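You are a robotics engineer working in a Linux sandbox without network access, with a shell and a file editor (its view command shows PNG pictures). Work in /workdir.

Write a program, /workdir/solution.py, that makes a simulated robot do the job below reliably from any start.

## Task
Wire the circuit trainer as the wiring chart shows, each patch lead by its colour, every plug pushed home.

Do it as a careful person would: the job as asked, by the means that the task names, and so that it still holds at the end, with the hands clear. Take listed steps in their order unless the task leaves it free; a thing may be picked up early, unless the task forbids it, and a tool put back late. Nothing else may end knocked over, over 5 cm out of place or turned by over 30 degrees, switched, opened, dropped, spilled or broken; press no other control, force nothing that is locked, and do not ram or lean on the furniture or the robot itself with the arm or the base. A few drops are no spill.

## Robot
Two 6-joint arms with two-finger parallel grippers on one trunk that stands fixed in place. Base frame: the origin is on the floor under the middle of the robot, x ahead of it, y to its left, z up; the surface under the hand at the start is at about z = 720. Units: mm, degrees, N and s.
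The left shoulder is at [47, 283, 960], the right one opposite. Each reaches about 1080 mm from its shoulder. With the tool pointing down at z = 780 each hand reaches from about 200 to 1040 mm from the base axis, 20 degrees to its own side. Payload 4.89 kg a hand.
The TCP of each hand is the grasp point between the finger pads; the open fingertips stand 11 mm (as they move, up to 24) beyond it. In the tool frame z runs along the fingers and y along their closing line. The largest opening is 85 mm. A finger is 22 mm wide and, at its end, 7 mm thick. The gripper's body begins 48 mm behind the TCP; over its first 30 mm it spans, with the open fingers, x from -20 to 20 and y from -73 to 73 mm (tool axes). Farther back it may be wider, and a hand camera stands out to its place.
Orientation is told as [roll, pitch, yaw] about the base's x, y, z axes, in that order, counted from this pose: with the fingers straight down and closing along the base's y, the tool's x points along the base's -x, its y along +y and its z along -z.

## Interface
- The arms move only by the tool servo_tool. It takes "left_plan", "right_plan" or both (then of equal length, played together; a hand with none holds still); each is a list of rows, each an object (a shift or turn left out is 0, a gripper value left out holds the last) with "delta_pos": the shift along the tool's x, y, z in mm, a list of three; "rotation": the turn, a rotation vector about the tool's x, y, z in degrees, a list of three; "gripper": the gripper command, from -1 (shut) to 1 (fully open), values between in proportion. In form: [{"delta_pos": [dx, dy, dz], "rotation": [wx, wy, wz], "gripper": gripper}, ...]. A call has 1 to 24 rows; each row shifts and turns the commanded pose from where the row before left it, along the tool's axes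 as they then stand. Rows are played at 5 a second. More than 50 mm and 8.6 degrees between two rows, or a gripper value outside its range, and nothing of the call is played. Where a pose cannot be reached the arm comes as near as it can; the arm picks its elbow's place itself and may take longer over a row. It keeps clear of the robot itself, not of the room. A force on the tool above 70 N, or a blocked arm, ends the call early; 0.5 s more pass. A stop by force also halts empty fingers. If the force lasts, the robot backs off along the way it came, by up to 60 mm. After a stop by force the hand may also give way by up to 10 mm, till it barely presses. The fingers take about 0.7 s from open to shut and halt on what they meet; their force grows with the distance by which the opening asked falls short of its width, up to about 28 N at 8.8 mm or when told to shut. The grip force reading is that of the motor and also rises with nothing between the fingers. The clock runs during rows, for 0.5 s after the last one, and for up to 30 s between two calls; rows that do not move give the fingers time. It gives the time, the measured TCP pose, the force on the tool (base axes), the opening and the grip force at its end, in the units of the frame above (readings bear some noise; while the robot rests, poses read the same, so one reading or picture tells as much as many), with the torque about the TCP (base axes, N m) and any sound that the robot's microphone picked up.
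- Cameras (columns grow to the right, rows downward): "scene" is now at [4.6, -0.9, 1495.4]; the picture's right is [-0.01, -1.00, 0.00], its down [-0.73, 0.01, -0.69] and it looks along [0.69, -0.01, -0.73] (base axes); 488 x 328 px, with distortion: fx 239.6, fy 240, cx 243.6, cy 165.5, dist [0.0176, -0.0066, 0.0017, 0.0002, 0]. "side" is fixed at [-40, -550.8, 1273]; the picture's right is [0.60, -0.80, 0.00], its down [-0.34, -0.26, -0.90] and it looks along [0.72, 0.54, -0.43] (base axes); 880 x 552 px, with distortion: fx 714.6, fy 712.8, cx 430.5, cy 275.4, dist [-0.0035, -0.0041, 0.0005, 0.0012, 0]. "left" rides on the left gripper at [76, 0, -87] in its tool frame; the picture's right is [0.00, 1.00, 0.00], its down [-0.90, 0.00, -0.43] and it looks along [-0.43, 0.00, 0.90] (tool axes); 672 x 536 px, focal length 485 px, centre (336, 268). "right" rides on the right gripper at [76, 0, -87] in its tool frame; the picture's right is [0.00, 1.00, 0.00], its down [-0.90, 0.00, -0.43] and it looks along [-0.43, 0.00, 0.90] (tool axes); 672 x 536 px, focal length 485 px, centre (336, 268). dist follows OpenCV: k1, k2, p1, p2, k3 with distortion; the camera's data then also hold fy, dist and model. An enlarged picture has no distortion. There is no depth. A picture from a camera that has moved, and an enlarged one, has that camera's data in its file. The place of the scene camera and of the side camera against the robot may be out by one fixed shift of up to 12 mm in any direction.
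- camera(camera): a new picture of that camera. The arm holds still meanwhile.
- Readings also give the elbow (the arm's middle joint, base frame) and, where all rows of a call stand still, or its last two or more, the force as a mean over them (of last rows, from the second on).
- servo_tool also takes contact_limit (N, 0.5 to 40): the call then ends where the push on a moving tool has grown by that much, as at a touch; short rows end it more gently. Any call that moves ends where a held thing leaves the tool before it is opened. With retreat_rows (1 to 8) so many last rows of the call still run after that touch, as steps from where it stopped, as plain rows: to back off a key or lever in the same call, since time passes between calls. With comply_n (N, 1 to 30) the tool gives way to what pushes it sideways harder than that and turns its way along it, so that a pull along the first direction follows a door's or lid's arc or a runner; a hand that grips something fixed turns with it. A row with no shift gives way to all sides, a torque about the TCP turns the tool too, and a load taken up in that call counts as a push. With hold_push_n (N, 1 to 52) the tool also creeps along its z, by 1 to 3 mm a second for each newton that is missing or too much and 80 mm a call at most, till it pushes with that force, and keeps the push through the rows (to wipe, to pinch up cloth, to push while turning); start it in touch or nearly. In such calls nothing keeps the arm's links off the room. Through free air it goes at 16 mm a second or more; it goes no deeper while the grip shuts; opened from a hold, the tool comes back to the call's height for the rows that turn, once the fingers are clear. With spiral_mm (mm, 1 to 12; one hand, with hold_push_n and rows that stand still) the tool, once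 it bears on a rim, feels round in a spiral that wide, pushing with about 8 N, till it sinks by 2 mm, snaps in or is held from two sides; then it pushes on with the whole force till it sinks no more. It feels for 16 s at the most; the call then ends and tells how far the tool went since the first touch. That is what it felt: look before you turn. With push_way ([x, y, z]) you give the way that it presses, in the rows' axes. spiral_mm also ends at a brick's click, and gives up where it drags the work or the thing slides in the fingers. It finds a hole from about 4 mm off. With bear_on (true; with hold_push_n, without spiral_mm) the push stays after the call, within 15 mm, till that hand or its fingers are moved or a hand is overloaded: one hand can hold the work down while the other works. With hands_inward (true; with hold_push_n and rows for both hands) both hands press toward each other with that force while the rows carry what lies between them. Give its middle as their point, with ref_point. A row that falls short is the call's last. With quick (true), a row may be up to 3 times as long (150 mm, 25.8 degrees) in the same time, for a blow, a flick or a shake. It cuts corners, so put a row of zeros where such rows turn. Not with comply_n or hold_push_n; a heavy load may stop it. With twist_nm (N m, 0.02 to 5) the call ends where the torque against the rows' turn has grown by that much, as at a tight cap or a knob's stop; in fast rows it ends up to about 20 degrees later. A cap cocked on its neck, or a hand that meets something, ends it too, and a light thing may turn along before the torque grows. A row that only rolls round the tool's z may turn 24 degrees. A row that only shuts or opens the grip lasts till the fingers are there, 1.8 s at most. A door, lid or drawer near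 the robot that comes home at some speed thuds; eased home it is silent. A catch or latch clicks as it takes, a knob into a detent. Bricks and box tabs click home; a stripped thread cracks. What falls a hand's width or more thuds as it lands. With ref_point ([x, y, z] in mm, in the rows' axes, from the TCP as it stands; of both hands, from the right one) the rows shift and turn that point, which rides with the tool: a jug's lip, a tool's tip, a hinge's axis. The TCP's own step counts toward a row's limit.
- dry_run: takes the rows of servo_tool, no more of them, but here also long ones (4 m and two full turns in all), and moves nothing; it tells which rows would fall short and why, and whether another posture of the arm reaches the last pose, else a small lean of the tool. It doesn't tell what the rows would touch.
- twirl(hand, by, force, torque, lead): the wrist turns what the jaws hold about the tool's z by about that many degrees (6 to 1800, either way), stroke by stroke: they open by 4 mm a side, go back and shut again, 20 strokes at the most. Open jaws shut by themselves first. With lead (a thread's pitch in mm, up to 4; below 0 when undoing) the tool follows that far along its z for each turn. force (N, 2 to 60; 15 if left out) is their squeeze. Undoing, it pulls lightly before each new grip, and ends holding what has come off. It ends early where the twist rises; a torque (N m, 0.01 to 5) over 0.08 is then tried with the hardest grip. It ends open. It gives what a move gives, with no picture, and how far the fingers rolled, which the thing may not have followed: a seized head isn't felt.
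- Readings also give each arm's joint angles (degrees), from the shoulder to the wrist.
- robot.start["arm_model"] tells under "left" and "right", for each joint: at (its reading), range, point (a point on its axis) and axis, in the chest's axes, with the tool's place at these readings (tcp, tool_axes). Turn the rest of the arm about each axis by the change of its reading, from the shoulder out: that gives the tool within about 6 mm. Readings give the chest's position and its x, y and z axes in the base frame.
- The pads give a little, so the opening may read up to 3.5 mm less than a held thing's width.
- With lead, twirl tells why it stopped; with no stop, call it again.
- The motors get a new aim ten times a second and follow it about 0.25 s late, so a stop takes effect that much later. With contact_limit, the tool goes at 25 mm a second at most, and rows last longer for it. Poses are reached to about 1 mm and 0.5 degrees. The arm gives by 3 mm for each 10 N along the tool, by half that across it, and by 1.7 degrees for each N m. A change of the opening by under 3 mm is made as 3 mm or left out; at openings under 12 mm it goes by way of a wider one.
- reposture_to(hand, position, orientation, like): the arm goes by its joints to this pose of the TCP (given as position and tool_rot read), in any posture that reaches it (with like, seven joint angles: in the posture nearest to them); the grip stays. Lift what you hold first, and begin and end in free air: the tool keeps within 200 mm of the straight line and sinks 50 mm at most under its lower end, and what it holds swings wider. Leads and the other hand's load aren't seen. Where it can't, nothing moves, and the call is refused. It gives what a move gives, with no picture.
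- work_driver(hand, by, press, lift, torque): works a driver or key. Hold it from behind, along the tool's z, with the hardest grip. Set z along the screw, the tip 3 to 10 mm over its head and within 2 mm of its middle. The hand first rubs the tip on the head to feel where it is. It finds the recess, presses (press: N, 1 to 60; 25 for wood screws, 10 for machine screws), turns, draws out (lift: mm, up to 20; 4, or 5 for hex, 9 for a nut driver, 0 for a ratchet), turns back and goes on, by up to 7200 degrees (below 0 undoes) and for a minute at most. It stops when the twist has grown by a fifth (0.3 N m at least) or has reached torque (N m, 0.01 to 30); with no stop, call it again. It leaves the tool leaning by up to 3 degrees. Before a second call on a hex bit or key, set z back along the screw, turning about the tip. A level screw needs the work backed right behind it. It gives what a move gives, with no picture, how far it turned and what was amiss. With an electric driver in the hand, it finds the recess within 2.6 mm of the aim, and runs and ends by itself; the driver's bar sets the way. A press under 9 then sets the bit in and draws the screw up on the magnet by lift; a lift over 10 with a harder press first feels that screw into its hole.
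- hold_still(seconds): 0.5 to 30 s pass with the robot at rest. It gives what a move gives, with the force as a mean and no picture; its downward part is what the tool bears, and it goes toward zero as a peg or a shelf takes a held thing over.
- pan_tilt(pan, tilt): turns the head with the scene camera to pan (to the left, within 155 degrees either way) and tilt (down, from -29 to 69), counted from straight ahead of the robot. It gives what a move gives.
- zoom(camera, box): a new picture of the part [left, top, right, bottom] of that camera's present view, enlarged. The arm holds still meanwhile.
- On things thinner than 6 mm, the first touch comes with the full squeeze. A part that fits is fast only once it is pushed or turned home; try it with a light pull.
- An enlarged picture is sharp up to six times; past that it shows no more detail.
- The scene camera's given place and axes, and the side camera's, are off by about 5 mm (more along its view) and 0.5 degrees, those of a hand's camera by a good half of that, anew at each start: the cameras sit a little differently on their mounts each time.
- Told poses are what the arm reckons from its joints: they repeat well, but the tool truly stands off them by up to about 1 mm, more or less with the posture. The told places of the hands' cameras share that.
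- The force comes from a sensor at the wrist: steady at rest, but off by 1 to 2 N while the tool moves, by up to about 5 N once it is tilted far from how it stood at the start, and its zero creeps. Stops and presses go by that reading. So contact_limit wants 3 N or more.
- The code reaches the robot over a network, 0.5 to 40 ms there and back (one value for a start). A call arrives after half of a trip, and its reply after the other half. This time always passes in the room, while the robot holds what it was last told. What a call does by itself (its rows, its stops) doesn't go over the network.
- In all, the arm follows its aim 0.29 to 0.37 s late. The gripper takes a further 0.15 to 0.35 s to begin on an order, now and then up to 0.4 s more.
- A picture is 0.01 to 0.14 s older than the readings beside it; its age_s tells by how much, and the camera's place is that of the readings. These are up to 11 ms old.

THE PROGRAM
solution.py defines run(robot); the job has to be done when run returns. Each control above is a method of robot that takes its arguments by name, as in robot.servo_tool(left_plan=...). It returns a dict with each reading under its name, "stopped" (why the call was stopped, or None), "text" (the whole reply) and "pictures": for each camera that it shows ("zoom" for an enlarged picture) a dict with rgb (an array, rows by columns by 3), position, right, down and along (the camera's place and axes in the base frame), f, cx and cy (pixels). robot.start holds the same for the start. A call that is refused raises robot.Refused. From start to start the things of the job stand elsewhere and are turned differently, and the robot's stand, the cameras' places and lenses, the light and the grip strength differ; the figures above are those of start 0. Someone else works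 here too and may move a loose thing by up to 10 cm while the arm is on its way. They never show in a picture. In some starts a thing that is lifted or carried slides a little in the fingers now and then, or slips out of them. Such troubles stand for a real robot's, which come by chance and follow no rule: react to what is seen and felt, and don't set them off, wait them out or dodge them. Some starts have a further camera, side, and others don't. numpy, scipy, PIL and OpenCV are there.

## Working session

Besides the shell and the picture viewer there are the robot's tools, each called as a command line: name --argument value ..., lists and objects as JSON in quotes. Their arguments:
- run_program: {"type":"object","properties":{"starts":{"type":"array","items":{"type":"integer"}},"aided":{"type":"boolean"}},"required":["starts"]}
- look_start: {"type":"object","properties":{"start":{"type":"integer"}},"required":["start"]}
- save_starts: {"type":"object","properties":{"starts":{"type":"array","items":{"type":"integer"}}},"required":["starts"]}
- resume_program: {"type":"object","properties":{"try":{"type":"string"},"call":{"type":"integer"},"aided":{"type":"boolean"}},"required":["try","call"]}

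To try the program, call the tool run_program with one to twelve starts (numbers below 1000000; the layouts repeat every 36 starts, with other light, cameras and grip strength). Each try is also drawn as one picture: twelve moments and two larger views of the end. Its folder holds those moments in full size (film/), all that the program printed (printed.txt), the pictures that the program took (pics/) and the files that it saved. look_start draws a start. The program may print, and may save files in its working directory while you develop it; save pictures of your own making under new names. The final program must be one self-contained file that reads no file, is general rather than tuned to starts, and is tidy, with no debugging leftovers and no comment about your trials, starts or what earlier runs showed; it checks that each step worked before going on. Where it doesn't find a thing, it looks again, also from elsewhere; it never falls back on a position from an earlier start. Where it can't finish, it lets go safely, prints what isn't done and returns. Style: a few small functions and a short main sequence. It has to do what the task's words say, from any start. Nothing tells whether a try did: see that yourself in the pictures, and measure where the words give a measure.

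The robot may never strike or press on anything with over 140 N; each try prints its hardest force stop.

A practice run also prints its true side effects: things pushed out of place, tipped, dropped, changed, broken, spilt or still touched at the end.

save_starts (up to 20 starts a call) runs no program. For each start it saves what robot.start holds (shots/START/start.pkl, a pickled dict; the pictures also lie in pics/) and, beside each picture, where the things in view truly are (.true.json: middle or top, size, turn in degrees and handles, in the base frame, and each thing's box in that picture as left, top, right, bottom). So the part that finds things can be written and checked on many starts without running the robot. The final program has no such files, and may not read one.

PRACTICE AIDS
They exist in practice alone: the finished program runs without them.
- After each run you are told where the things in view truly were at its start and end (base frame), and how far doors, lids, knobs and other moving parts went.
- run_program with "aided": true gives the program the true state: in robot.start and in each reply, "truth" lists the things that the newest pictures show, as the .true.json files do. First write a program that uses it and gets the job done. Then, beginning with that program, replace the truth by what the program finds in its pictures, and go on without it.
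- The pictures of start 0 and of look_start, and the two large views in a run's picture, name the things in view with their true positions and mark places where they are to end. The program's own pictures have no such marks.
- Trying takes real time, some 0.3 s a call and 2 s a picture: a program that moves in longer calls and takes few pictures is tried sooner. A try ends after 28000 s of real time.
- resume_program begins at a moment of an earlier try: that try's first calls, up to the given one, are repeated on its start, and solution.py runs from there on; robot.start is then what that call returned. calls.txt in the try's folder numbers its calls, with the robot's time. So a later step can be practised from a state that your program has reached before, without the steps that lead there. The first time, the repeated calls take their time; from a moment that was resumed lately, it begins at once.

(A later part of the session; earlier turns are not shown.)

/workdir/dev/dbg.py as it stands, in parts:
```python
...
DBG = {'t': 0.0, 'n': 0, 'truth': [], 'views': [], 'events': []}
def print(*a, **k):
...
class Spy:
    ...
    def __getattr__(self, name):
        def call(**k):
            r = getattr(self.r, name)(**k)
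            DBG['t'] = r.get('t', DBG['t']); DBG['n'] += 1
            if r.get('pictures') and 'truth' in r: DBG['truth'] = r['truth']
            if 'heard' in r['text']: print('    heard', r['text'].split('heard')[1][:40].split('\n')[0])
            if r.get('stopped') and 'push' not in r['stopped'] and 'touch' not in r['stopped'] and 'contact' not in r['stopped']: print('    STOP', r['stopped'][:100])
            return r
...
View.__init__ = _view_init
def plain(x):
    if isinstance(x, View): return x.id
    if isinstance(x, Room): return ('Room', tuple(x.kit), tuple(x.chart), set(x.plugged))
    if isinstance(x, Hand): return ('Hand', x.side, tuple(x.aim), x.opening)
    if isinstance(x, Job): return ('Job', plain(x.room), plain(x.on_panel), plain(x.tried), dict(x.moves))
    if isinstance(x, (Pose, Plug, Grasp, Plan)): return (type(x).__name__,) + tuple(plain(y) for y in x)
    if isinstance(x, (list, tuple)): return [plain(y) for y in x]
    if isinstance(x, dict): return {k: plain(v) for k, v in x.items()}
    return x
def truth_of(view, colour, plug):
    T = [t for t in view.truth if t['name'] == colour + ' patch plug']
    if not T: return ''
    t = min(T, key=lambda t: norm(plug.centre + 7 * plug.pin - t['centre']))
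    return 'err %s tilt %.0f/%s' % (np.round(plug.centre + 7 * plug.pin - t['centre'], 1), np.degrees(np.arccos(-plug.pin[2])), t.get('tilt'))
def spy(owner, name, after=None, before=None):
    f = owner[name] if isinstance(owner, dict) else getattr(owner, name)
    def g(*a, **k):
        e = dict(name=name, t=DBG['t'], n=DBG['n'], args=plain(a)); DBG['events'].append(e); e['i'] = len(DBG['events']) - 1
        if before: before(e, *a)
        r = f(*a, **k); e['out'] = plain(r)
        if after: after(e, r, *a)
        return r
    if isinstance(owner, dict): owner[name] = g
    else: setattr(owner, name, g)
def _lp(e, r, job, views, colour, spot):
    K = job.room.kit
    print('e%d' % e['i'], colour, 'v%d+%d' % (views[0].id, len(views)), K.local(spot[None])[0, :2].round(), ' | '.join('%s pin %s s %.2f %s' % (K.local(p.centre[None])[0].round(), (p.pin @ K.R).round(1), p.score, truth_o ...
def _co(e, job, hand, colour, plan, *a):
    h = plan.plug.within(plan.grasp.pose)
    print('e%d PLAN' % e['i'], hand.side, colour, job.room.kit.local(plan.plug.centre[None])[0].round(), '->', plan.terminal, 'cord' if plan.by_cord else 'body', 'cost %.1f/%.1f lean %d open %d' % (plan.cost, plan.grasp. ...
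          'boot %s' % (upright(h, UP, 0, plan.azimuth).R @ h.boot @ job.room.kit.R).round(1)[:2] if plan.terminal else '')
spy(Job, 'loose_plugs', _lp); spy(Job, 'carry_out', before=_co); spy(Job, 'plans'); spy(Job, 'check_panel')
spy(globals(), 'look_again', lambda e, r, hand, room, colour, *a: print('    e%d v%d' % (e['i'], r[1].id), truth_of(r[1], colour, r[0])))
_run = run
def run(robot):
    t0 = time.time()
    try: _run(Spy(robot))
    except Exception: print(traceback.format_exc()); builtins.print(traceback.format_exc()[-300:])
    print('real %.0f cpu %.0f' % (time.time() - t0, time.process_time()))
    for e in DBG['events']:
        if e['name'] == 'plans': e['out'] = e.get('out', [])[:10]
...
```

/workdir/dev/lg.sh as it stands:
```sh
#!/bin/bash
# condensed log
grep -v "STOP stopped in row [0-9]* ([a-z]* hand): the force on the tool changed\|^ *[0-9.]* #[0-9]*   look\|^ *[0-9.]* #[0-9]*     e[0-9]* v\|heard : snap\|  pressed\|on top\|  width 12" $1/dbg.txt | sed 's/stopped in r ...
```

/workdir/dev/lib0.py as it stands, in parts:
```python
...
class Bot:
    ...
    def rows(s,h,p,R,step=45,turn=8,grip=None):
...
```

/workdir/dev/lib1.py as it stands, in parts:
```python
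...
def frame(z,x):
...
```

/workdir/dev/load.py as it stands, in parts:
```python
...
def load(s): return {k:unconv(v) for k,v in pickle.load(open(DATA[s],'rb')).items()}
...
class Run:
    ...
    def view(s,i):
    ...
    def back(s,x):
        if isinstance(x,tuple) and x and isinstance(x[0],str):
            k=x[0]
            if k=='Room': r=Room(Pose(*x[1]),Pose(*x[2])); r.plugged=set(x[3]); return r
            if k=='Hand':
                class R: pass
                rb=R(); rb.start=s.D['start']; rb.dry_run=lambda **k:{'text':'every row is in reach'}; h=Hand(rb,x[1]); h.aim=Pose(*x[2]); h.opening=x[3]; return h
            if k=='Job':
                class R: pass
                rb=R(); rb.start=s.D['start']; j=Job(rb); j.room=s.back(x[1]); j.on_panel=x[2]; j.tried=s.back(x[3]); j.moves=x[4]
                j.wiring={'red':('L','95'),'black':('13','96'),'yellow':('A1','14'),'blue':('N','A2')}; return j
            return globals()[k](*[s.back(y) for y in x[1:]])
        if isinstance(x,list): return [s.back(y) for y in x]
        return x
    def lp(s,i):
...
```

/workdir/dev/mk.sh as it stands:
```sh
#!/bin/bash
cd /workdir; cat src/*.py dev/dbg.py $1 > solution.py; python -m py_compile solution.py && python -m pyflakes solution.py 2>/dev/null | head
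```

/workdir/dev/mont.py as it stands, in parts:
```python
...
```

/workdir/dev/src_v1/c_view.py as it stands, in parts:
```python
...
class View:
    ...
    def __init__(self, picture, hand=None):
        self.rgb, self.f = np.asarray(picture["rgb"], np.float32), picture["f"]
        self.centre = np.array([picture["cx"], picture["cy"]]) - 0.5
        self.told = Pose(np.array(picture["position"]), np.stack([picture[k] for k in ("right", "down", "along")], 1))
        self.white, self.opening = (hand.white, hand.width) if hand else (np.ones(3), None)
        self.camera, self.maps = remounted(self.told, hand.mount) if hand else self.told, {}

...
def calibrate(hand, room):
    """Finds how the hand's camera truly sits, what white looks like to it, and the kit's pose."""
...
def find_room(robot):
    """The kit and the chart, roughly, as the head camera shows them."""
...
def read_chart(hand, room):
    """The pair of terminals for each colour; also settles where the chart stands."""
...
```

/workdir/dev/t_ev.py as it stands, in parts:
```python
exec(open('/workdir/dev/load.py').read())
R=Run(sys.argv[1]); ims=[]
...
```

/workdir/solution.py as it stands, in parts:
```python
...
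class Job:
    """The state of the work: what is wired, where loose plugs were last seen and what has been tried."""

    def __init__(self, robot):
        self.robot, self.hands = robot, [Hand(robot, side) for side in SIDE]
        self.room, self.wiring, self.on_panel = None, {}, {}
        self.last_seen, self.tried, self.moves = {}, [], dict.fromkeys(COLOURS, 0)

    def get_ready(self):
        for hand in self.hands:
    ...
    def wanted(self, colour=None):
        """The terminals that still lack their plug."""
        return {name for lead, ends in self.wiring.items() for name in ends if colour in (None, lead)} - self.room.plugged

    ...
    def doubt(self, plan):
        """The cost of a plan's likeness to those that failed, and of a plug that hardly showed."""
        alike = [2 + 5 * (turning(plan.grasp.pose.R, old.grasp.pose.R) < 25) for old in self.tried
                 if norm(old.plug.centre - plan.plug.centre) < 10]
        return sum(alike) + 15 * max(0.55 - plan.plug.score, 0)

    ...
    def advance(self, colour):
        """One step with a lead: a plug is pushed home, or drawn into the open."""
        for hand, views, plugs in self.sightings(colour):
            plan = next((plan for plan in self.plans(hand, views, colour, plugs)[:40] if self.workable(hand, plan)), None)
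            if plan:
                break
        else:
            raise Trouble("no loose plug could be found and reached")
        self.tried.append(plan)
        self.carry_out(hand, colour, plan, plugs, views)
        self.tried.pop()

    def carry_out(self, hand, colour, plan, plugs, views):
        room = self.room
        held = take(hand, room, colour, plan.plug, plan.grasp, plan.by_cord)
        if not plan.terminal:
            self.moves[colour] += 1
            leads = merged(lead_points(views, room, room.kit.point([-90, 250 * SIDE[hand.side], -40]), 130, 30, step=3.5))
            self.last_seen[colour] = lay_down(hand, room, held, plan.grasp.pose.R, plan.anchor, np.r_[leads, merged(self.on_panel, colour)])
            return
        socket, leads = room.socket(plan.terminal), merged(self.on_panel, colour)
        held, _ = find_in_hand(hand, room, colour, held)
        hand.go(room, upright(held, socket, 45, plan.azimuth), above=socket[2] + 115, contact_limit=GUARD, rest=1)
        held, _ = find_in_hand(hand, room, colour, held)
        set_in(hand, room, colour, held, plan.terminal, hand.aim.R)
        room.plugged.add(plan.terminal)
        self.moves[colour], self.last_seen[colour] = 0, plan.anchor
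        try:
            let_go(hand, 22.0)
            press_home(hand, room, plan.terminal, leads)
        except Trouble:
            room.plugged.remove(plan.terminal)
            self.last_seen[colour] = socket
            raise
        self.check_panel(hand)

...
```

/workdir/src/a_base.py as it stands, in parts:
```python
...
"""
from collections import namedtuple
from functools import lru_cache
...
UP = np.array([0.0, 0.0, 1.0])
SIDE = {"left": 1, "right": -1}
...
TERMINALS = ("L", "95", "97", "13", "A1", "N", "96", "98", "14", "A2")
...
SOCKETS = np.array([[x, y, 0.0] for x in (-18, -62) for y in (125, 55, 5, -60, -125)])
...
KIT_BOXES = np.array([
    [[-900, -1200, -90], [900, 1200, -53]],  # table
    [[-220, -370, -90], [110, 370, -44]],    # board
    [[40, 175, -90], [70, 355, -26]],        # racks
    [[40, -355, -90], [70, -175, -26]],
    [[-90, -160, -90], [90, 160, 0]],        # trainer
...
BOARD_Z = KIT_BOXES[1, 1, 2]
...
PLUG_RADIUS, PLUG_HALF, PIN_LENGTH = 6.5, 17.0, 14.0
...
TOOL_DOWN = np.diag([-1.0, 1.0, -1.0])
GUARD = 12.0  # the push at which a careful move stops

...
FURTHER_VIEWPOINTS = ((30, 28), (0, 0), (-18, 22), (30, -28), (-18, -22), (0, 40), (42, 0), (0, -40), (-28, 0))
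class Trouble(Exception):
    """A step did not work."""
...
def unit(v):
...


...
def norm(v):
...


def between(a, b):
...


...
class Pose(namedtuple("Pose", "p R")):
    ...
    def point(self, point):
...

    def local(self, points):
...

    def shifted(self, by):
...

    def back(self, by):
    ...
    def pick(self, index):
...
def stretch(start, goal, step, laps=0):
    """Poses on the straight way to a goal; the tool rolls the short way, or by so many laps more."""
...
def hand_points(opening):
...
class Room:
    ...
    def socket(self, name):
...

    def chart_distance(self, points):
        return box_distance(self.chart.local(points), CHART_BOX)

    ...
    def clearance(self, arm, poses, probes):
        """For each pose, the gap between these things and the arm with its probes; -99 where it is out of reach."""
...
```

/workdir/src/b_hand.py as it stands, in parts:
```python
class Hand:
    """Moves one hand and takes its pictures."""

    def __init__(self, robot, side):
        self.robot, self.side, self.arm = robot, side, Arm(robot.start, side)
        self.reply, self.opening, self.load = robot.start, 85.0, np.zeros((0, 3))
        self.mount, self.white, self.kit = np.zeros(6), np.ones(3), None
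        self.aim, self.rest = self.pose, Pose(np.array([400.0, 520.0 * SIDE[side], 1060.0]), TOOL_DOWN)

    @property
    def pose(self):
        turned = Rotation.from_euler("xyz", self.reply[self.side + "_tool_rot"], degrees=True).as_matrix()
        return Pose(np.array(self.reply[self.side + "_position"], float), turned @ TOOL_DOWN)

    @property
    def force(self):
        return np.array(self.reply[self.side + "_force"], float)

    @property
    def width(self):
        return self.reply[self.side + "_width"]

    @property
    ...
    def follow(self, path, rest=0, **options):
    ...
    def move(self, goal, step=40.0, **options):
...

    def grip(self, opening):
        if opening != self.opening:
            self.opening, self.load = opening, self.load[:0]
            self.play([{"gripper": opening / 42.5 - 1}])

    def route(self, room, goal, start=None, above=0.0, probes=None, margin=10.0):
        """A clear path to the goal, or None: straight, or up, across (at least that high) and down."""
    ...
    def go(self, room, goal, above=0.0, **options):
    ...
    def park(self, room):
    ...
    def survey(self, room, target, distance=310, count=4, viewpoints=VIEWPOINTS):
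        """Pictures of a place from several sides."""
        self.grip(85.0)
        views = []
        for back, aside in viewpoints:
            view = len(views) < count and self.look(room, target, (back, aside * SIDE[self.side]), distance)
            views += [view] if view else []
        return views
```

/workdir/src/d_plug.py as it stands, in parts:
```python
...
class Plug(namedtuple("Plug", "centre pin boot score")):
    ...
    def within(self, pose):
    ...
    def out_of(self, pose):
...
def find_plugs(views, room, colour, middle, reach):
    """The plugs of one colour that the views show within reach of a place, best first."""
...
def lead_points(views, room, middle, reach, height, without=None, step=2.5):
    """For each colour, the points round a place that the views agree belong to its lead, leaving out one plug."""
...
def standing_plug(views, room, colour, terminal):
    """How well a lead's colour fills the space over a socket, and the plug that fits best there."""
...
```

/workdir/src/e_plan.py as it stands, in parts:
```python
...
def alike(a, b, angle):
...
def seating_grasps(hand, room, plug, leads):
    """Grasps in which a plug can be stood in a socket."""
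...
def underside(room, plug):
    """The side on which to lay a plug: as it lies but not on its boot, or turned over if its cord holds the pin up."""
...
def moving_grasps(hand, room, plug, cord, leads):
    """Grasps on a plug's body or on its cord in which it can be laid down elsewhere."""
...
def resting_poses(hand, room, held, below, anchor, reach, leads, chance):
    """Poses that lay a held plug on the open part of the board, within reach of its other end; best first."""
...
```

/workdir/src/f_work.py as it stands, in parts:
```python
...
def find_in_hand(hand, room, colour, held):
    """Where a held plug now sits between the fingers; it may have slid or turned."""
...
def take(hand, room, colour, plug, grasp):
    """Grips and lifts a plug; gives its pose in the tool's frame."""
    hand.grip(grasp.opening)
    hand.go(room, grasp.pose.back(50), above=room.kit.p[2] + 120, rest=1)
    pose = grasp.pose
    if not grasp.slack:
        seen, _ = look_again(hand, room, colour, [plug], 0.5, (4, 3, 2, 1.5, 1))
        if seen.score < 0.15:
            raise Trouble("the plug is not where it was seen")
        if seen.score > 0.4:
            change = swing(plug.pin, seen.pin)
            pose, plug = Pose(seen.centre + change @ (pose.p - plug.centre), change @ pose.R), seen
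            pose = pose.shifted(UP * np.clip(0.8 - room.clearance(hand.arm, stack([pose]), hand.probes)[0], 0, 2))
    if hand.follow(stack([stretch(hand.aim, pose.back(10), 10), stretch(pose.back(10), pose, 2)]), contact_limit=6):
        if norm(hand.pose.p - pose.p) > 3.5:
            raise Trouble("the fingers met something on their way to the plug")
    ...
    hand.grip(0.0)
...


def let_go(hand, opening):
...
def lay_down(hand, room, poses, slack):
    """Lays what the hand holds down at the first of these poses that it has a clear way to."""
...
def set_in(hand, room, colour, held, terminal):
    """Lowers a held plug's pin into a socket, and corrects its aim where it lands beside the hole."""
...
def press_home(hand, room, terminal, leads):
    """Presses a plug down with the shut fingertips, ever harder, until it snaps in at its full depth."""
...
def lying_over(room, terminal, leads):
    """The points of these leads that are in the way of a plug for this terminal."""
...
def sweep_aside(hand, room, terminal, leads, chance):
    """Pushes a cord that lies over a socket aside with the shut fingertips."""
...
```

```bash
cd /workdir; python - <<'E'
def sub(path, old, new):
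    s=open(path).read(); assert s.count(old)==1,(path,old,s.count(old)); open(path,'w').write(s.replace(old,new))
A='src/a_base.py'
sub(A,"from collections import namedtuple","from collections import Counter, namedtuple")
sub(A,"""    def chart_distance(self, points):""","""    def over(self, point):
        \"\"\"The place just over the kit's surface at a point's x and y.\"\"\"
        x, y, _ = self.kit.local(point[None])[0]
        return self.kit.point([x, y, 10 + max(b[2] for a, b in KIT_BOXES if a[0] < x < b[0] and a[1] < y < b[1])])

    def chart_distance(self, points):""")
B='src/b_hand.py'
sub(B,"""    @property
    def probes(self):""","""    @property
    def holds(self):
        return len(self.load) > 0 and self.width > 1

    @property
    def probes(self):""")
sub(B,"""    def grip(self, opening):""","""    def carefully(self, goal, step, limit=GUARD):
        stopped = self.move(goal, step, contact_limit=limit)
        if stopped:
            raise Trouble("the %s hand was %s" % (self.side, stopped))

    def grip(self, opening):""")
sub(B,"""        if opening != self.opening:
            self.opening, self.load = opening, self.load[:0]
""","""        self.load = self.load[:0]
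        if opening != self.opening:
            self.opening = opening
""")
sub(B,"""        views = []
        for back, aside""","""        views, target = [], room.over(target)
        for back, aside""")
sub('src/c_view.py',"self.white, self.opening = (hand.white, hand.width) if hand else (np.ones(3), None)","self.side, self.white, self.opening = (hand.side, hand.white, hand.width) if hand else (None, np.ones(3), None)")
E
cat > src/g_job.py <<'E'


# ---------------------------------------------------------------- the job

# A plan without a terminal only moves its plug into the open. The anchor is the lead's other end.
Plan = namedtuple("Plan", "cost hand plug grasp terminal anchor")

# Where to look for plugs, in the kit's frame.
REGIONS = [(60, 290), (60, -290), (-120, 260), (-120, -260), (-80, 0), (130, 110), (130, -110),
           (200, 340), (200, -340), (20, 480), (20, -480), (-280, 0)]


def merged(leads, but=None):
    return np.concatenate([np.zeros((1, 3))] + [points for colour, points in leads.items() if colour != but])


class Job:
    """The state of the work: what is wired, where loose plugs were last seen and what has been tried."""

    def __init__(self, robot):
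        self.robot, self.hands = robot, [Hand(robot, side) for side in SIDE]
        self.hand, self.room, self.wiring, self.on_panel, self.home = self.hands[0], None, {}, {}, set()
        self.last_seen, self.failed, self.moves, self.sweeps, self.presses = {}, [], Counter(), Counter(), Counter()

    def get_ready(self):
        for hand in self.hands:
            hand.move(hand.rest)
        self.room = find_room(self.robot)
        for hand in self.hands:
            self.switch_to(hand)
            calibrate(hand, self.room)
        self.wiring = read_chart(self.hand, self.room)
        self.check_panel()

    def switch_to(self, hand):
        if hand is not self.hand:
            self.hand.park(self.room)
        self.hand, self.room.kit = hand, hand.kit or self.room.kit

    def ends(self, colour=None):
        return {name for lead, ends in self.wiring.items() for name in ends if colour in (None, lead)}

    def wanted(self, colour=None):
        """The terminals that still lack their plug."""
        return self.ends(colour) - self.room.plugged

    def check_panel(self):
        """Looks at which plugs stand in their sockets, how deep, and at how the cords lie over the panel."""
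        room, middle = self.room, self.room.kit.point([-50, 0, 0])
        views = self.hand.survey(room, middle, 370)
        if len(views) < 3:
            raise Trouble("the panel could not be looked at")
        self.on_panel = lead_points(views, room, middle, 190, 150, step=3.0)
        for colour, name in ((colour, name) for colour in COLOURS for name in self.wiring[colour]):
            filled, plug = standing_plug(views, room, colour, name)
            offset = plug.centre - room.socket(name) - PLUG_HALF * UP
            if filled < 0.3 and plug.score < 0.4:
                room.plugged.discard(name)
            elif plug.score > 0.5 and norm(offset[:2]) < 2.5 and plug.pin[2] < -0.98 and offset[2] < PIN_LENGTH - 1.5:
                room.plugged.add(name)
                if offset[2] > 2.5:
                    self.home.discard(name)
        self.home &= room.plugged

    def failures(self, plug):
        return [plan for plan in self.failed if norm(plan.plug.centre - plug.centre) < 12]

    def doubt(self, plan):
        """The cost of a plan's likeness to those that failed, and of a plug that hardly showed."""
        again = [1 + alike(plan.grasp, old.grasp, 181) + 5 * alike(plan.grasp, old.grasp, 25) for old in self.failures(plan.plug)]
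        return sum(again) + 15 * max(0.55 - plan.plug.score, 0)

    def loose_plugs(self, views, colour, spot):
        """A lead's loose plugs in these views; a faint one no longer counts where taking it has failed."""
        plugs = [plug for plug in find_plugs(views, self.room, colour, spot, 170)
                 if plug.score > min(0.3 + 0.12 * len(self.failures(plug)), 0.6)][:len(self.wanted(colour))]
        if plugs:
            self.last_seen[colour] = np.mean([plug.centre for plug in plugs], 0)
        return plugs

    def hovers(self, hand, colour, held, axes, terminal):
        return hovers(hand, self.room, held, axes, terminal, merged(self.on_panel, colour), self.wanted())

    def workable(self, plan, colour):
        """Whether the hand has a clear way to the plan's grasp, and on to its terminal."""
        hand, grasp, room, above = plan.hand, plan.grasp, self.room, self.room.kit.p[2] + CARRY_HEIGHT
        probes, held, way = hand_points(grasp.opening), plan.plug.within(grasp.pose), stretch(grasp.pose, grasp.pose.back(50), 6)
        if room.clearance(hand.arm, way, probes).min() < 0.6 or not hand.route(room, way.pick(-1), above=above, probes=probes):
            return False
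        return not plan.terminal or any(
            hand.route(room, pose, grasp.pose.shifted(35 * UP), above, np.r_[probes, held.surface])
            for _, pose in self.hovers(hand, colour, held, grasp.pose.R, plan.terminal)[:3])

    def seating_plans(self, colour, plug, anchor, leads):
        for hand in self.hands:
            across = 0.01 * max(-SIDE[hand.side] * plug.centre[1], 0) + (hand is not self.hand)
            for grasp, terminal in product(seating_grasps(hand, self.room, plug, leads), self.wanted(colour)):
                far = 0.03 * max(norm(self.room.socket(terminal) - anchor) - 200, 0) * (len(self.wanted(colour)) > 1)
                for cost, _ in self.hovers(hand, colour, plug.within(grasp.pose), grasp.pose.R, terminal)[:1]:
                    yield Plan(grasp.cost + cost + far + across + 6 * self.presses[terminal], hand, plug, grasp, terminal, anchor)

    def best_plan(self, views, colour, plugs):
        """The cheapest way to go on with a lead: setting a plug in, or moving it into the open. None if there is none."""
        room, plans = self.room, []
        seated = [room.socket(name) for name in self.ends(colour) & room.plugged]
        for plug in plugs:
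            anchor = (seated + [other.centre for other in plugs if other is not plug] + [plug.centre])[0]
            points = lead_points(views, room, plug.centre, 120, 110, plug)
            plans += self.seating_plans(colour, plug, anchor, merged(points))
            plans += [Plan(grasp.cost + 8 + 4 * self.moves[colour], self.hand, plug, grasp, None, anchor)
                      for grasp in moving_grasps(self.hand, room, plug, points[colour], merged(points))]
        plans.sort(key=lambda plan: plan.cost + self.doubt(plan))
        return next((plan for plan in plans if self.workable(plan, colour)), None)

    def search(self, colour):
        """Looks for a lead's loose plugs, first where they were last seen, until there is a plan for one."""
        room, spots = self.room, [self.room.kit.point([x, y, BOARD_Z]) for x, y in REGIONS]
        if colour in self.last_seen:
            spots = sorted(spots + [self.last_seen[colour]], key=lambda spot: norm(spot - self.last_seen[colour]))
        for spot in spots:
            self.switch_to(self.hands[int(room.kit.local(spot[None])[0, 1] < 0)])
            views = self.hand.survey(room, spot)
            if len(views) < 3:
                continue
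            for other in set(COLOURS) - set(self.last_seen) - {colour}:
                self.loose_plugs(views, other, spot)
            plugs = self.loose_plugs(views, colour, spot)
            plan = self.best_plan(views, colour, plugs)
            if plugs and not (plan and plan.plug.score > 0.6 and norm(plan.plug.centre - spot) < 130):
                for plug in [plan.plug] if plan else plugs:
                    views += self.hand.survey(room, plug.centre, 240, 3, FURTHER_VIEWPOINTS)
                plan = self.best_plan(views, colour, self.loose_plugs(views, colour, self.last_seen[colour]))
            if plan:
                return plan, views
        raise Trouble("no loose plug could be found and reached")

    def seat(self, colour, plan, held):
        """Carries a held plug over its socket, sets it in and lets go."""
        hand, room, above = self.hand, self.room, self.room.kit.p[2] + CARRY_HEIGHT
        held, _ = find_in_hand(hand, room, colour, held)
        poses = (pose for _, pose in self.hovers(hand, colour, held, hand.aim.R, plan.terminal))
        pose = next((pose for pose in poses if hand.route(room, pose, above=above)), None)
        if pose is None:
            raise Trouble("the plug cannot be stood in socket " + plan.terminal)
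        hand.go(room, pose, above=above, contact_limit=GUARD, rest=1)
        held, _ = find_in_hand(hand, room, colour, held)
        set_in(hand, room, colour, held, plan.terminal)
        room.plugged.add(plan.terminal)
        self.moves[colour] = self.presses[plan.terminal] = 0
        let_go(hand, 22.0)

    def move_aside(self, colour, plan, held, views):
        """Lays a held plug in the open, where it is easy to take again."""
        room, slack = self.room, plan.grasp.slack
        below = (underside(room, plan.plug) if slack < 45 else -UP) @ plan.grasp.pose.R
        leads = lead_points(views, room, room.kit.point([-90, 250 * SIDE[views[0].side], BOARD_Z]), 130, 35, step=3.5)
        leads = np.r_[merged(leads, colour), merged(self.on_panel, colour)]
        poses = resting_poses(self.hand, room, held, below, plan.anchor, 210 - slack / 2, leads, 2 * self.moves[colour])
        self.moves[colour] += 1
        lay_down(self.hand, room, poses, slack)

    def carry_out(self, colour, plan, views):
        """Takes a plug and seats it; if that is not the plan, or fails, lays it in the open."""
        self.switch_to(plan.hand)
        self.failed.append(plan)
        held = take(self.hand, self.room, colour, plan.plug, plan.grasp)
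        try:
            if plan.terminal:
                self.seat(colour, plan, held)
        finally:
            if self.hand.holds:
                self.move_aside(colour, plan, held, views)
            here = self.hand.pose.point(held.centre)
            drawn = unit(plan.anchor - here) * min(norm(plan.anchor - here), 240)
            self.last_seen[colour] = here + drawn * (plan.terminal in self.room.plugged)
        self.failed.pop()

    def advance(self, colour):
        """One step with a lead: its socket is cleared of cords, or a plug is handled and, once it stands, pressed home."""
        room, others = self.room, merged(self.on_panel, colour)
        for name in self.wanted(colour):
            if len(lying_over(room, name, others)) > 3 and self.sweeps[name] < 4:
                self.sweeps[name] += 1
                return sweep_aside(self.hand, room, name, others, 2 * (self.sweeps[name] - 1))
        for name in self.ends(colour) & room.plugged - self.home:
            if self.presses[name] >= 2:
                room.plugged.remove(name)
                self.last_seen[colour] = room.socket(name)
        if not self.ends(colour) & room.plugged - self.home:
            self.carry_out(colour, *self.search(colour))
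        for name in self.ends(colour) & room.plugged - self.home:
            self.presses[name] += 1
            press_home(self.hand, room, name, others)
            self.presses[name] = 0
            self.home.add(name)

    def get_clear(self):
        """Lowers and lets go of whatever is held, and lifts the hand away."""
        hand, top = self.hand, self.room.kit.p[2] + CARRY_HEIGHT
        if hand.holds:
            way = stretch(hand.aim, hand.aim.shifted(-250 * UP), 5)
            free = np.cumprod(self.room.clearance(hand.arm, way, hand.probes) > 4) > 0
            if free.any():
                hand.follow(way.pick(free), contact_limit=4)
        hand.grip(22.0 if hand.holds else hand.opening)
        if hand.aim.p[2] < top:
            hand.move(hand.aim.back(35), step=10, contact_limit=GUARD)
            hand.move(hand.aim.shifted(max(top - hand.aim.p[2], 0) * UP), step=20, contact_limit=GUARD)

    def attempt(self, step, *arguments):
        try:
            step(*arguments)
        except (Trouble, self.robot.Refused) as trouble:
            print("Trying again:", trouble)
            self.get_clear()

    def wire(self, colour):
        for _ in range(7):
            if not self.ends(colour) <= self.home:
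                self.attempt(self.advance, colour)
                self.attempt(self.check_panel)

    def front_first(self):
        return sorted(COLOURS, key=lambda colour: sum(SOCKETS[TERMINALS.index(name), 0] for name in self.wiring[colour]))


def run(robot):
    job = Job(robot)
    try:
        job.get_ready()
    except (Trouble, robot.Refused) as trouble:
        print("Not done, no lead is wired:", trouble)
        return
    for colour in 3 * job.front_first():
        job.wire(colour)
    job.attempt(job.hand.park, job.room)
    missing = sorted(job.ends() - job.home)
    print("Not done, no plug is home in " + ", ".join(missing) if missing else "All leads are wired.")
E
sed -i 's/^GUARD = 12.0  # the push at which a careful move stops/GUARD = 12.0          # the push at which a careful move stops\nCARRY_HEIGHT = 115.0  # of the hand over the panel/' src/a_base.py
sed -i 's/above=room.kit.p\[2\] + 120, rest=1/above=room.kit.p[2] + CARRY_HEIGHT, rest=1/' src/f_work.py
python - <<'E'
s=open('/workdir/dev/dbg.py').read()
i=s.index("def plain(x):")
s=s[:i]+'''def plain(x):
    if isinstance(x, View): return x.id
    if isinstance(x, Room): return ('Room', tuple(x.kit), tuple(x.chart), set(x.plugged))
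    if isinstance(x, Hand): return ('Hand', x.side, tuple(x.aim), x.opening, x.load)
    if isinstance(x, Job): return ('Job', plain(x.room), plain(x.on_panel), plain(x.failed), dict(x.moves), plain(x.hand))
    if isinstance(x, (Pose, Plug, Grasp, Plan)): return (type(x).__name__,) + tuple(plain(y) for y in x)
    if isinstance(x, (list, tuple)): return [plain(y) for y in x]
    if isinstance(x, dict): return {k: plain(v) for k, v in x.items()}
    return x
def truth_of(view, colour, plug):
    T = [t for t in view.truth if t['name'] == colour + ' patch plug']
    if not T: return ''
    t = min(T, key=lambda t: norm(plug.centre + 7 * plug.pin - t['centre']))
    return 'err %.0f' % norm(plug.centre + 7 * plug.pin - t['centre'])
def spy(owner, name, after=None, before=None):
    f = owner[name] if isinstance(owner, dict) else getattr(owner, name)
    def g(*a, **k):
        e = dict(name=name, t=DBG['t'], n=DBG['n'], args=plain(a), v=len(DBG['views'])); DBG['events'].append(e); e['i'] = len(DBG['events']) - 1
        if before: before(e, *a)
        r = f(*a, **k); e['out'] = plain(r)
        if after: after(e, r, *a)
        return r
    if isinstance(owner, dict): owner[name] = g
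    else: setattr(owner, name, g)
def ints(v): return ','.join('%.0f' % x for x in v)
def _lp(e, r, job, views, colour, spot):
    K = job.room.kit
    print('e%d' % e['i'], colour, 'v%d+%d' % (views[0].id, len(views)), '@' + ints(K.local(spot[None])[0, :2]), ' | '.join('%s pin %s s%.2f %s' % (ints(K.local(p.centre[None])[0]), ints(10 * p.pin @ K.R), p.score, truth_of(views[-1], colour, p)) for p in r))
def _co(e, job, colour, plan, *a):
    h = plan.plug.within(plan.grasp.pose)
    print('e%d PLAN' % e['i'], plan.hand.side[0], colour, ints(job.room.kit.local(plan.plug.centre[None])[0]), '->', plan.terminal, 'slack %.0f' % plan.grasp.slack if plan.grasp.slack else 'lean %d' % np.degrees(np.arctan2(h.pin[0], h.pin[2])),
          'cost %.1f/%.1f tilt %d' % (plan.cost, plan.grasp.cost, between(plan.grasp.pose.R[:, 2], -UP)))
def _cp(e, r, job):
    near = {n: norm((merged(job.on_panel, c) - job.room.socket(n))[:, :2]).min() for c in COLOURS for n in job.wanted(c)}
    print('e%d PANEL v%d' % (e['i'], e['v']), 'home', ''.join(n + ' ' for n in sorted(job.home)), 'proud', sorted(job.room.plugged - job.home), ' '.join('%s:%.0f' % x for x in near.items() if x[1] < 15))
def _sp(e, r, views, room, colour, name):
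    if name in room.plugged or r[0] > 0.2: print('      stand', name, 'fill %.2f s%.2f' % (r[0], r[1].score), (r[1].centre - room.socket(name) - 17 * UP).round(1))
def _la(e, r, hand, room, colour, guesses, *a):
    print('    look e%d v%d' % (e['i'], r[1].id), ((r[0].centre - guesses[0].centre) @ hand.pose.R).round(1), 'ang %.0f s%.2f' % (between(r[0].pin, guesses[0].pin), r[0].score), truth_of(r[1], colour, r[0]))
spy(Job, 'loose_plugs', _lp); spy(Job, 'carry_out', before=_co); spy(Job, 'best_plan'); spy(Job, 'check_panel', _cp)
G = globals(); spy(G, 'look_again', _la); spy(G, 'standing_plug', _sp)
spy(G, 'sweep_aside', before=lambda e, hand, room, name, *a: print('e%d SWEEP' % e['i'], name))
spy(G, 'set_in', lambda e, r, hand, room, colour, held, name: print('  set in', name, 'looks', len(DBG['views']) - e['v'], 'depth %.1f' % (room.socket(name)[2] - hand.pose.point(held.tip)[2]), 'boot', ints(10 * hand.pose.R @ held.boot @ room.kit.R)))
spy(G, 'let_go', before=lambda e, hand, opening: opening == 28 and print('  laid at', ints(hand.kit.local(hand.pose.p[None])[0]), 'tilt %d' % between(hand.pose.R[:, 2], -UP)))
_play = Hand.play
def play(self, rows, **k):
    r = _play(self, rows, **k)
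    if self.opening == 0 and (abs(self.force[2]) > 10 or 'gripper' in rows[0]): print('      force', self.force, 'z %.1f' % (self.pose.p[2] - self.kit.p[2] - 58.1), 'w', self.width)
    return r
Hand.play = play
_run = run
def run(robot):
    t0 = time.time()
    try: _run(Spy(robot))
    except Exception: print(traceback.format_exc()); builtins.print(traceback.format_exc()[-300:])
    print('real %.0f cpu %.0f' % (time.time() - t0, time.process_time()))
    pickle.dump(dict(DBG, start={k: v for k, v in robot.start.items() if k != 'pictures'}), open('dbg.pkl', 'wb'))
'''
s=s.replace("if r.get('stopped') and 'push' not in r['stopped'] and 'touch' not in r['stopped'] and 'contact' not in r['stopped']: print('    STOP', r['stopped'][:100])","if r.get('stopped') and 'force on the tool changed' not in r['stopped']: print('  STOP', r['stopped'][:100])")
s=s.replace("print('    heard'","print('      heard' if 'snap' in r['text'] else '  heard'")
open('/workdir/dev/dbg.py','w').write(s)
s=open('/workdir/dev/load.py').read()
s=s.replace("h.opening=x[3]; return h","h.opening=x[3]; h.load=x[4] if len(x)>4 else h.load; return h")
s=s.replace("j.tried=s.back(x[3]); j.moves=x[4]","j.failed=s.back(x[3]) if len(x)>5 else []; j.moves=Counter(x[4])\n                if len(x)>5: h=s.back(x[5]); j.hands=[h if o.side==h.side else o for o in j.hands]; j.hand=h\n                for o in j.hands: o.aim=o.aim if len(x)>5 and o is j.hand else o.rest")
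open('/workdir/dev/load.py','w').write(s)
open('/workdir/dev/lg.sh','w').write('''#!/bin/bash
# condensed log: lg.sh RUNDIR [depth: 2 = hide lines indented by >= 4]
grep -v "^ *[0-9.]* #[0-9]*  \\{${2:-4},\\}" $1/dbg.txt | sed 's/^ *//; s/\\.[0-9] #/ #/' | cut -c1-150
''')
E
dev/mk.sh; cat > dev/t_x.py <<'E'
exec(open('/workdir/dev/load.py').read())
for name,evs in (('010_start1',(13,28,35,41,65,79,83,90,106)),('010_start30',(14,28,44,65))):
  R=Run(name)
  for i in evs:
    job,views,colour,spot,old=R.lp(i); room=job.room
    side='left' if room.kit.local(spot[None])[0,1]>0 else 'right'
    for v in views: v.side=side
    job.hand=[h for h in job.hands if h.side==side][0]
    plugs=job.loose_plugs(views,colour,spot); t=time.time()
    plan=job.best_plan(views,colour,plugs); t=time.time()-t
    if not plan: print(name,i,'none',len(plugs),t); continue
    h=plan.plug.within(plan.grasp.pose)
    print(name,i,colour,room.kit.local(plan.plug.centre[None])[0].round(),(plan.plug.pin@room.kit.R).round(1),plan.hand.side,plan.terminal,'slack %.0f lean %d cost %.1f tilt %d t %.1f'%(plan.grasp.slack,np.degrees(np.arctan2(h.pin[0],h.pin[2])),plan.cost,between(plan.grasp.pose.R[:,2],-UP),t))
    if not plan.terminal:
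        hand=plan.hand; hand.aim=plan.grasp.pose.shifted(35*UP); hand.opening=0; hand.load=h.surface
        below=(underside(room,plan.plug) if plan.grasp.slack<45 else -UP)@plan.grasp.pose.R; t=time.time()
        P=resting_poses(hand,room,h,below,plan.anchor,210-plan.grasp.slack/2,np.zeros((1,3)),0)
        for pose in P[:2]:
            q=h.out_of(pose); print('     ',room.kit.local(q.centre[None])[0].round(),'pin',(q.pin@room.kit.R).round(1),'boot',(q.boot@room.kit.R).round(1),'below',(pose.R@below).round(1),'tilt %d'%between(pose.R[:,2],-UP),bool(hand.route(room,pose.shifted(25*UP),above=room.kit.p[2]+90)),len(P),'%.1f'%(time.time()-t))
E
python dev/t_x.py
```

```text
010_start1 13 blue [ 115. -264.  -40.] [-0.6 -0.6  0.5] right None slack 0 lean 150 cost 15.3 tilt 29 t 0.9
      [ -40. -300.  -24.] pin [ 0.4 -0.3  0.9] boot [ 0.7  0.7 -0.1] below [ 0.6 -0.7 -0.5] tilt 58 True 203 0.2
      [ -40. -330.  -24.] pin [ 0.4 -0.3  0.9] boot [ 0.7  0.7 -0.1] below [ 0.6 -0.7 -0.5] tilt 58 True 203 0.2
010_start1 28 black [126. 172. -45.] [-0.7  0.7  0.1] left None slack 30 lean -89 cost 15.4 tilt 5 t 1.1
      [-40. 300. -36.] pin [0.1 1.  0. ] boot [ 1.  -0.1 -0. ] below [ 0. -0. -1.] tilt 24 True 276 0.3
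      [-40. 300. -36.] pin [0.1 1.  0. ] boot [ 1.  -0.1 -0. ] below [ 0. -0. -1.] tilt 24 True 276 0.3
010_start1 35 black [128. 186. -45.] [-1.   0.2  0.1] left None slack 22 lean 96 cost 12.4 tilt 26 t 0.5
      [-60. 240. -36.] pin [-1.  -0.2 -0. ] boot [ 0.1 -0.7  0.7] below [ 0.  0. -1.] tilt 27 True 268 0.3
      [-60. 240. -36.] pin [-1.  -0.2 -0. ] boot [ 0.1 -0.7  0.7] below [ 0.  0. -1.] tilt 27 True 268 0.3
010_start1 41 black [-54. 217. -38.] [-1.   0.  -0.1] left 13 slack 0 lean 59 cost 5.1 tilt 26 t 1.0
010_start1 65 red [ 13. 390. -46.] [1.  0.2 0. ] left None slack 21 lean 81 cost 14.8 tilt 11 t 2.1
      [-40. 330. -36.] pin [ 0.7  0.8 -0. ] boot [ 0.8 -0.7  0. ] below [ 0. -0. -1.] tilt 11 True 274 0.3
      [-40. 330. -36.] pin [ 0.7  0.8 -0. ] boot [ 0.8 -0.7  0. ] below [ 0. -0. -1.] tilt 11 True 274 0.3
010_start1 79 red [-96. 178. -37.] [ 0.8  0.6 -0. ] left None slack 81 lean -134 cost 15.1 tilt 48 t 1.2
      [-100.  240.  -36.] pin [ 0.7  0.7 -0. ] boot [ 0.7 -0.7 -0.3] below [ 0.  0. -1.] tilt 48 True 230 0.3
      [-120.  240.  -36.] pin [ 0.5  0.9 -0. ] boot [ 0.8 -0.5 -0.3] below [-0.  0. -1.] tilt 48 True 230 0.3
010_start1 83 red [-101.  233.  -32.] [0.8 0.4 0.5] left None slack 0 lean -135 cost 15.2 tilt 50 t 1.3
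      [-100.  240.  -29.] pin [-0.4 -0.8  0.4] boot [ 0.7 -0.6 -0.4] below [-0.6 -0.1 -0.8] tilt 58 True 164 0.3
      [-80. 240. -29.] pin [-0.4 -0.8  0.4] boot [ 0.7 -0.6 -0.4] below [-0.6 -0.1 -0.8] tilt 58 True 164 0.4
010_start1 90 red [-136.  251.  -29.] [0.7 0.3 0.7] left None slack 0 lean -120 cost 17.8 tilt 60 t 1.6
      [-140.  270.  -22.] pin [-0.3 -1.   0.1] boot [ 0.9 -0.3 -0.1] below [-0.1 -0.  -1. ] tilt 58 False 187 0.3
      [-120.  240.  -22.] pin [-0.3 -1.   0.1] boot [ 0.9 -0.3 -0.1] below [-0.1 -0.  -1. ] tilt 58 True 187 0.3
010_start1 106 red [-177.  196.  -28.] [0.5 0.4 0.7] left None slack 0 lean -150 cost 35.7 tilt 28 t 1.7
      [-160.  240.  -25.] pin [-0.7 -0.7  0.2] boot [ 0.7 -0.7 -0.1] below [-0.2 -0.1 -1. ] tilt 58 False 142 0.3
      [-160.  210.  -28.] pin [-0.4 -0.8  0.5] boot [ 0.8 -0.6 -0.2] below [-0.4 -0.3 -0.8] tilt 40 True 142 0.3
010_start30 14 blue [  92. -266.  -37.] [0.8 0.6 0. ] right None slack 40 lean -100 cost 15.5 tilt 1 t 1.0
      [ -40. -240.  -36.] pin [-0.1  1.  -0. ] boot [-0.9 -0.1  0.4] below [-0. -0. -1.] tilt 1 True 278 0.3
      [ -40. -240.  -36.] pin [-0.1  1.  -0. ] boot [-0.9 -0.1  0.4] below [-0. -0. -1.] tilt 1 True 278 0.3
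010_start30 28 black [129. 136. -45.] [ 0.5  0.9 -0.1] left None slack 0 lean 120 cost 13.1 tilt 37 t 1.0
      [-40. 300. -34.] pin [ 0.4  0.9 -0. ] boot [ 0.9 -0.4  0. ] below [-0.  0. -1.] tilt 33 True 184 0.2
      [-40. 300. -34.] pin [ 0.4  0.9 -0. ] boot [ 0.9 -0.4  0. ] below [-0.  0. -1.] tilt 33 True 184 0.2
010_start30 44 black [ 76. 178. -38.] [0.  1.  0.1] left None slack 52 lean 110 cost 13.9 tilt 11 t 0.6
      [-40. 240. -35.] pin [-0.1 -1.   0.1] boot [-0.8  0.2  0.6] below [ 0. -0. -1.] tilt 11 True 238 0.3
      [-40. 240. -35.] pin [-0.1 -1.   0.1] boot [-0.8  0.2  0.6] below [ 0. -0. -1.] tilt 11 True 238 0.3
010_start30 65 black [ 76. 179. -38.] [-0.   1.   0.2] left None slack 66 lean 112 cost 14.2 tilt 10 t 0.6
      [-60. 240. -34.] pin [0.9 0.5 0.2] boot [ 0.4 -0.8  0.5] below [ 0.  0. -1.] tilt 10 True 248 0.3
      [-60. 240. -34.] pin [0.9 0.5 0.2] boot [ 0.4 -0.8  0.5] below [ 0.  0. -1.] tilt 10 True 248 0.3
```

```bash
cd /workdir; cat > dev/t_x.py <<'E'
exec(open('/workdir/dev/load.py').read())
R=Run('010_start30')
for e in R.events:
    if e['name']=='loose_plugs':
        job,views,colour,spot,old=R.lp(e['i']); room=job.room
        if norm(room.kit.local(spot[None])[0,:2]-[-80,0])<30:
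            t=time.time()
            for c in COLOURS:
                for n in job.wiring[c]:
                    f,p=standing_plug(views,room,c,n); print(e['i'],n,n in room.plugged,'%.2f %.2f'%(f,p.score),(p.centre-room.socket(n)-17*UP).round(1),p.pin[2].round(3))
            print(time.time()-t); t=time.time()
            L=lead_points(views,room,room.kit.point([-50,0,0]),190,150,step=3.0); print(time.time()-t)
            for n in TERMINALS: print(n,{c:len(lying_over(room,n,L[c])) for c in COLOURS if len(lying_over(room,n,L[c]))})
            break
E
python dev/t_x.py
```

```text
56 L False nan 0.13 [-0.7 -0.5 -0.2] -0.999
56 95 False 0.00 0.07 [-0.6 -0.5 -0.3] -0.998
56 13 False 0.07 0.29 [-0.3  0.1 -0.9] -0.995
56 96 True 1.00 0.79 [-0.3 -0.  -1.8] -1.0
56 A1 False nan 0.11 [-0.6  0.4 -0.1] -0.999
56 14 False 0.00 0.15 [ 2.3 -1.1  1.1] -0.998
56 N True 1.00 0.87 [-0.5 -1.1  0.6] -0.998
56 A2 True 1.00 0.84 [-0.1  0.2  0.9] -0.999
1.1736111640930176
0.35135412216186523
L {}
95 {'black': 36}
97 {'black': 48}
13 {'black': 1}
A1 {}
N {'blue': 193}
96 {'black': 180}
98 {'black': 40}
14 {}
A2 {'black': 1, 'blue': 182}
```

```bash
cd /workdir; python - <<'E'
def sub(path, old, new):
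    s=open(path).read(); assert s.count(old)==1,(path,old,s.count(old)); open(path,'w').write(s.replace(old,new))
sub('src/g_job.py',"""        room, middle = self.room, self.room.kit.point([-50, 0, 0])
        views = self.hand.survey(room, middle, 370)
""","""        room = self.room
        views = self.hand.survey(room, room.kit.point([-5, 0, 0]), 370)
""")
sub('src/g_job.py',"lead_points(views, room, middle, 190, 150, step=3.0)","lead_points(views, room, room.kit.point([-50, 0, 0]), 190, 150, step=3.0)")
E
dev/mk.sh
```

```text
(no output)
```

run_program --starts '[2,3]' --aided true

```text
start 2: the program ran to its end; ended at 3335 s after 2018 calls; force stops 0; side effects: none; picture: runs/014_start2/film.png
truly, at the start (base frame, mm): red patch lead middle [485.0, 279.0, 735.0]; red patch plug middle [573.0, 357.0, 726.0], turned 54.0 degrees; red patch plug middle [573.0, 240.0, 757.0], turned -90.0 degrees; black patch lead middle [546.0, 189.0, 752.0]; black patch plug middle [649.0, 206.0, 726.0], turned 46.0 degrees; black patch plug middle [618.0, 154.0, 735.0], turned 12.0 degrees; yellow patch lead middle [499.0, -246.0, 736.0]; yellow patch plug middle [609.0, -245.0, 735.0], turned -56.0 degrees; yellow patch plug middle [573.0, -290.0, 757.0], turned -90.0 degrees; blue patch lead middle [531.0, -412.0, 733.0]; blue patch plug middle [573.0, -340.0, 757.0], turned -90.0 degrees; blue patch plug middle [597.0, -471.0, 726.0], turned 18.0 degrees; circuit trainer middle [518.0, -50.0, 778.0], turned -90.0 degrees; wiring chart middle [757.0, -60.0, 853.0], turned -90.0 degrees; trainer kit board middle [463.0, -50.0, 733.0], turned -90.0 degrees
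truly, at the end (base frame, mm): red patch lead middle [480.0, 57.0, 787.0]; red patch plug middle [500.0, 5.0, 784.0], turned 97.0 degrees; red patch plug middle [500.0, 75.0, 783.0], turned -112.0 degrees; black patch lead middle [464.0, -38.0, 801.0]; black patch plug middle [500.0, -110.0, 783.0], turned -102.0 degrees; black patch plug middle [456.0, 5.0, 783.0], turned -125.0 degrees; yellow patch lead middle [436.0, -168.0, 742.0]; yellow patch plug middle [568.0, -216.0, 750.0], turned 84.0 degrees; yellow patch plug middle [456.0, -110.0, 783.0], turned -69.0 degrees; blue patch lead middle [460.0, -78.0, 792.0]; blue patch plug middle [456.0, 75.0, 783.0], turned -10.0 degrees; blue patch plug middle [456.0, -175.0, 783.0], turned -93.0 degrees

start 3: the program ran to its end; ended at 2564 s after 1244 calls; force stops 0; side effects: none; picture: runs/014_start3/film.png
truly, at the start (base frame, mm): red patch lead middle [640.0, 424.0, 739.0]; red patch plug middle [749.0, 461.0, 735.0], turned 0.0 degrees; red patch plug middle [723.0, 390.0, 757.0], turned -90.0 degrees; black patch lead middle [749.0, 348.0, 743.0]; black patch plug middle [816.0, 376.0, 728.0], turned 138.0 degrees; black patch plug middle [756.0, 363.0, 735.0], turned 31.0 degrees; yellow patch lead middle [624.0, -118.0, 737.0]; yellow patch plug middle [723.0, -95.0, 757.0], turned -90.0 degrees; yellow patch plug middle [723.0, -140.0, 757.0], turned -90.0 degrees; blue patch lead middle [641.0, -231.0, 737.0]; blue patch plug middle [723.0, -190.0, 757.0], turned -90.0 degrees; blue patch plug middle [690.0, -286.0, 729.0], turned -77.0 degrees; circuit trainer middle [668.0, 100.0, 778.0], turned -90.0 degrees; trainer kit board middle [613.0, 100.0, 733.0], turned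 -90.0 degrees
truly, at the end (base frame, mm): red patch lead middle [696.0, 264.0, 768.0]; red patch plug middle [651.0, 155.0, 783.0], turned 112.0 degrees; red patch plug middle [651.0, 225.0, 783.0], turned -159.0 degrees; black patch lead middle [644.0, 108.0, 792.0]; black patch plug middle [607.0, 155.0, 784.0], turned -114.0 degrees; black patch plug middle [651.0, 41.0, 783.0], turned -38.0 degrees; yellow patch lead middle [601.0, -28.0, 793.0]; yellow patch plug middle [651.0, -25.0, 783.0], turned -100.0 degrees; yellow patch plug middle [607.0, 40.0, 783.0], turned -83.0 degrees; blue patch lead middle [572.0, -72.0, 774.0]; blue patch plug middle [543.0, -97.0, 736.0], turned 43.0 degrees; blue patch plug middle [607.0, -25.0, 783.0], turned -117.0 degrees
```

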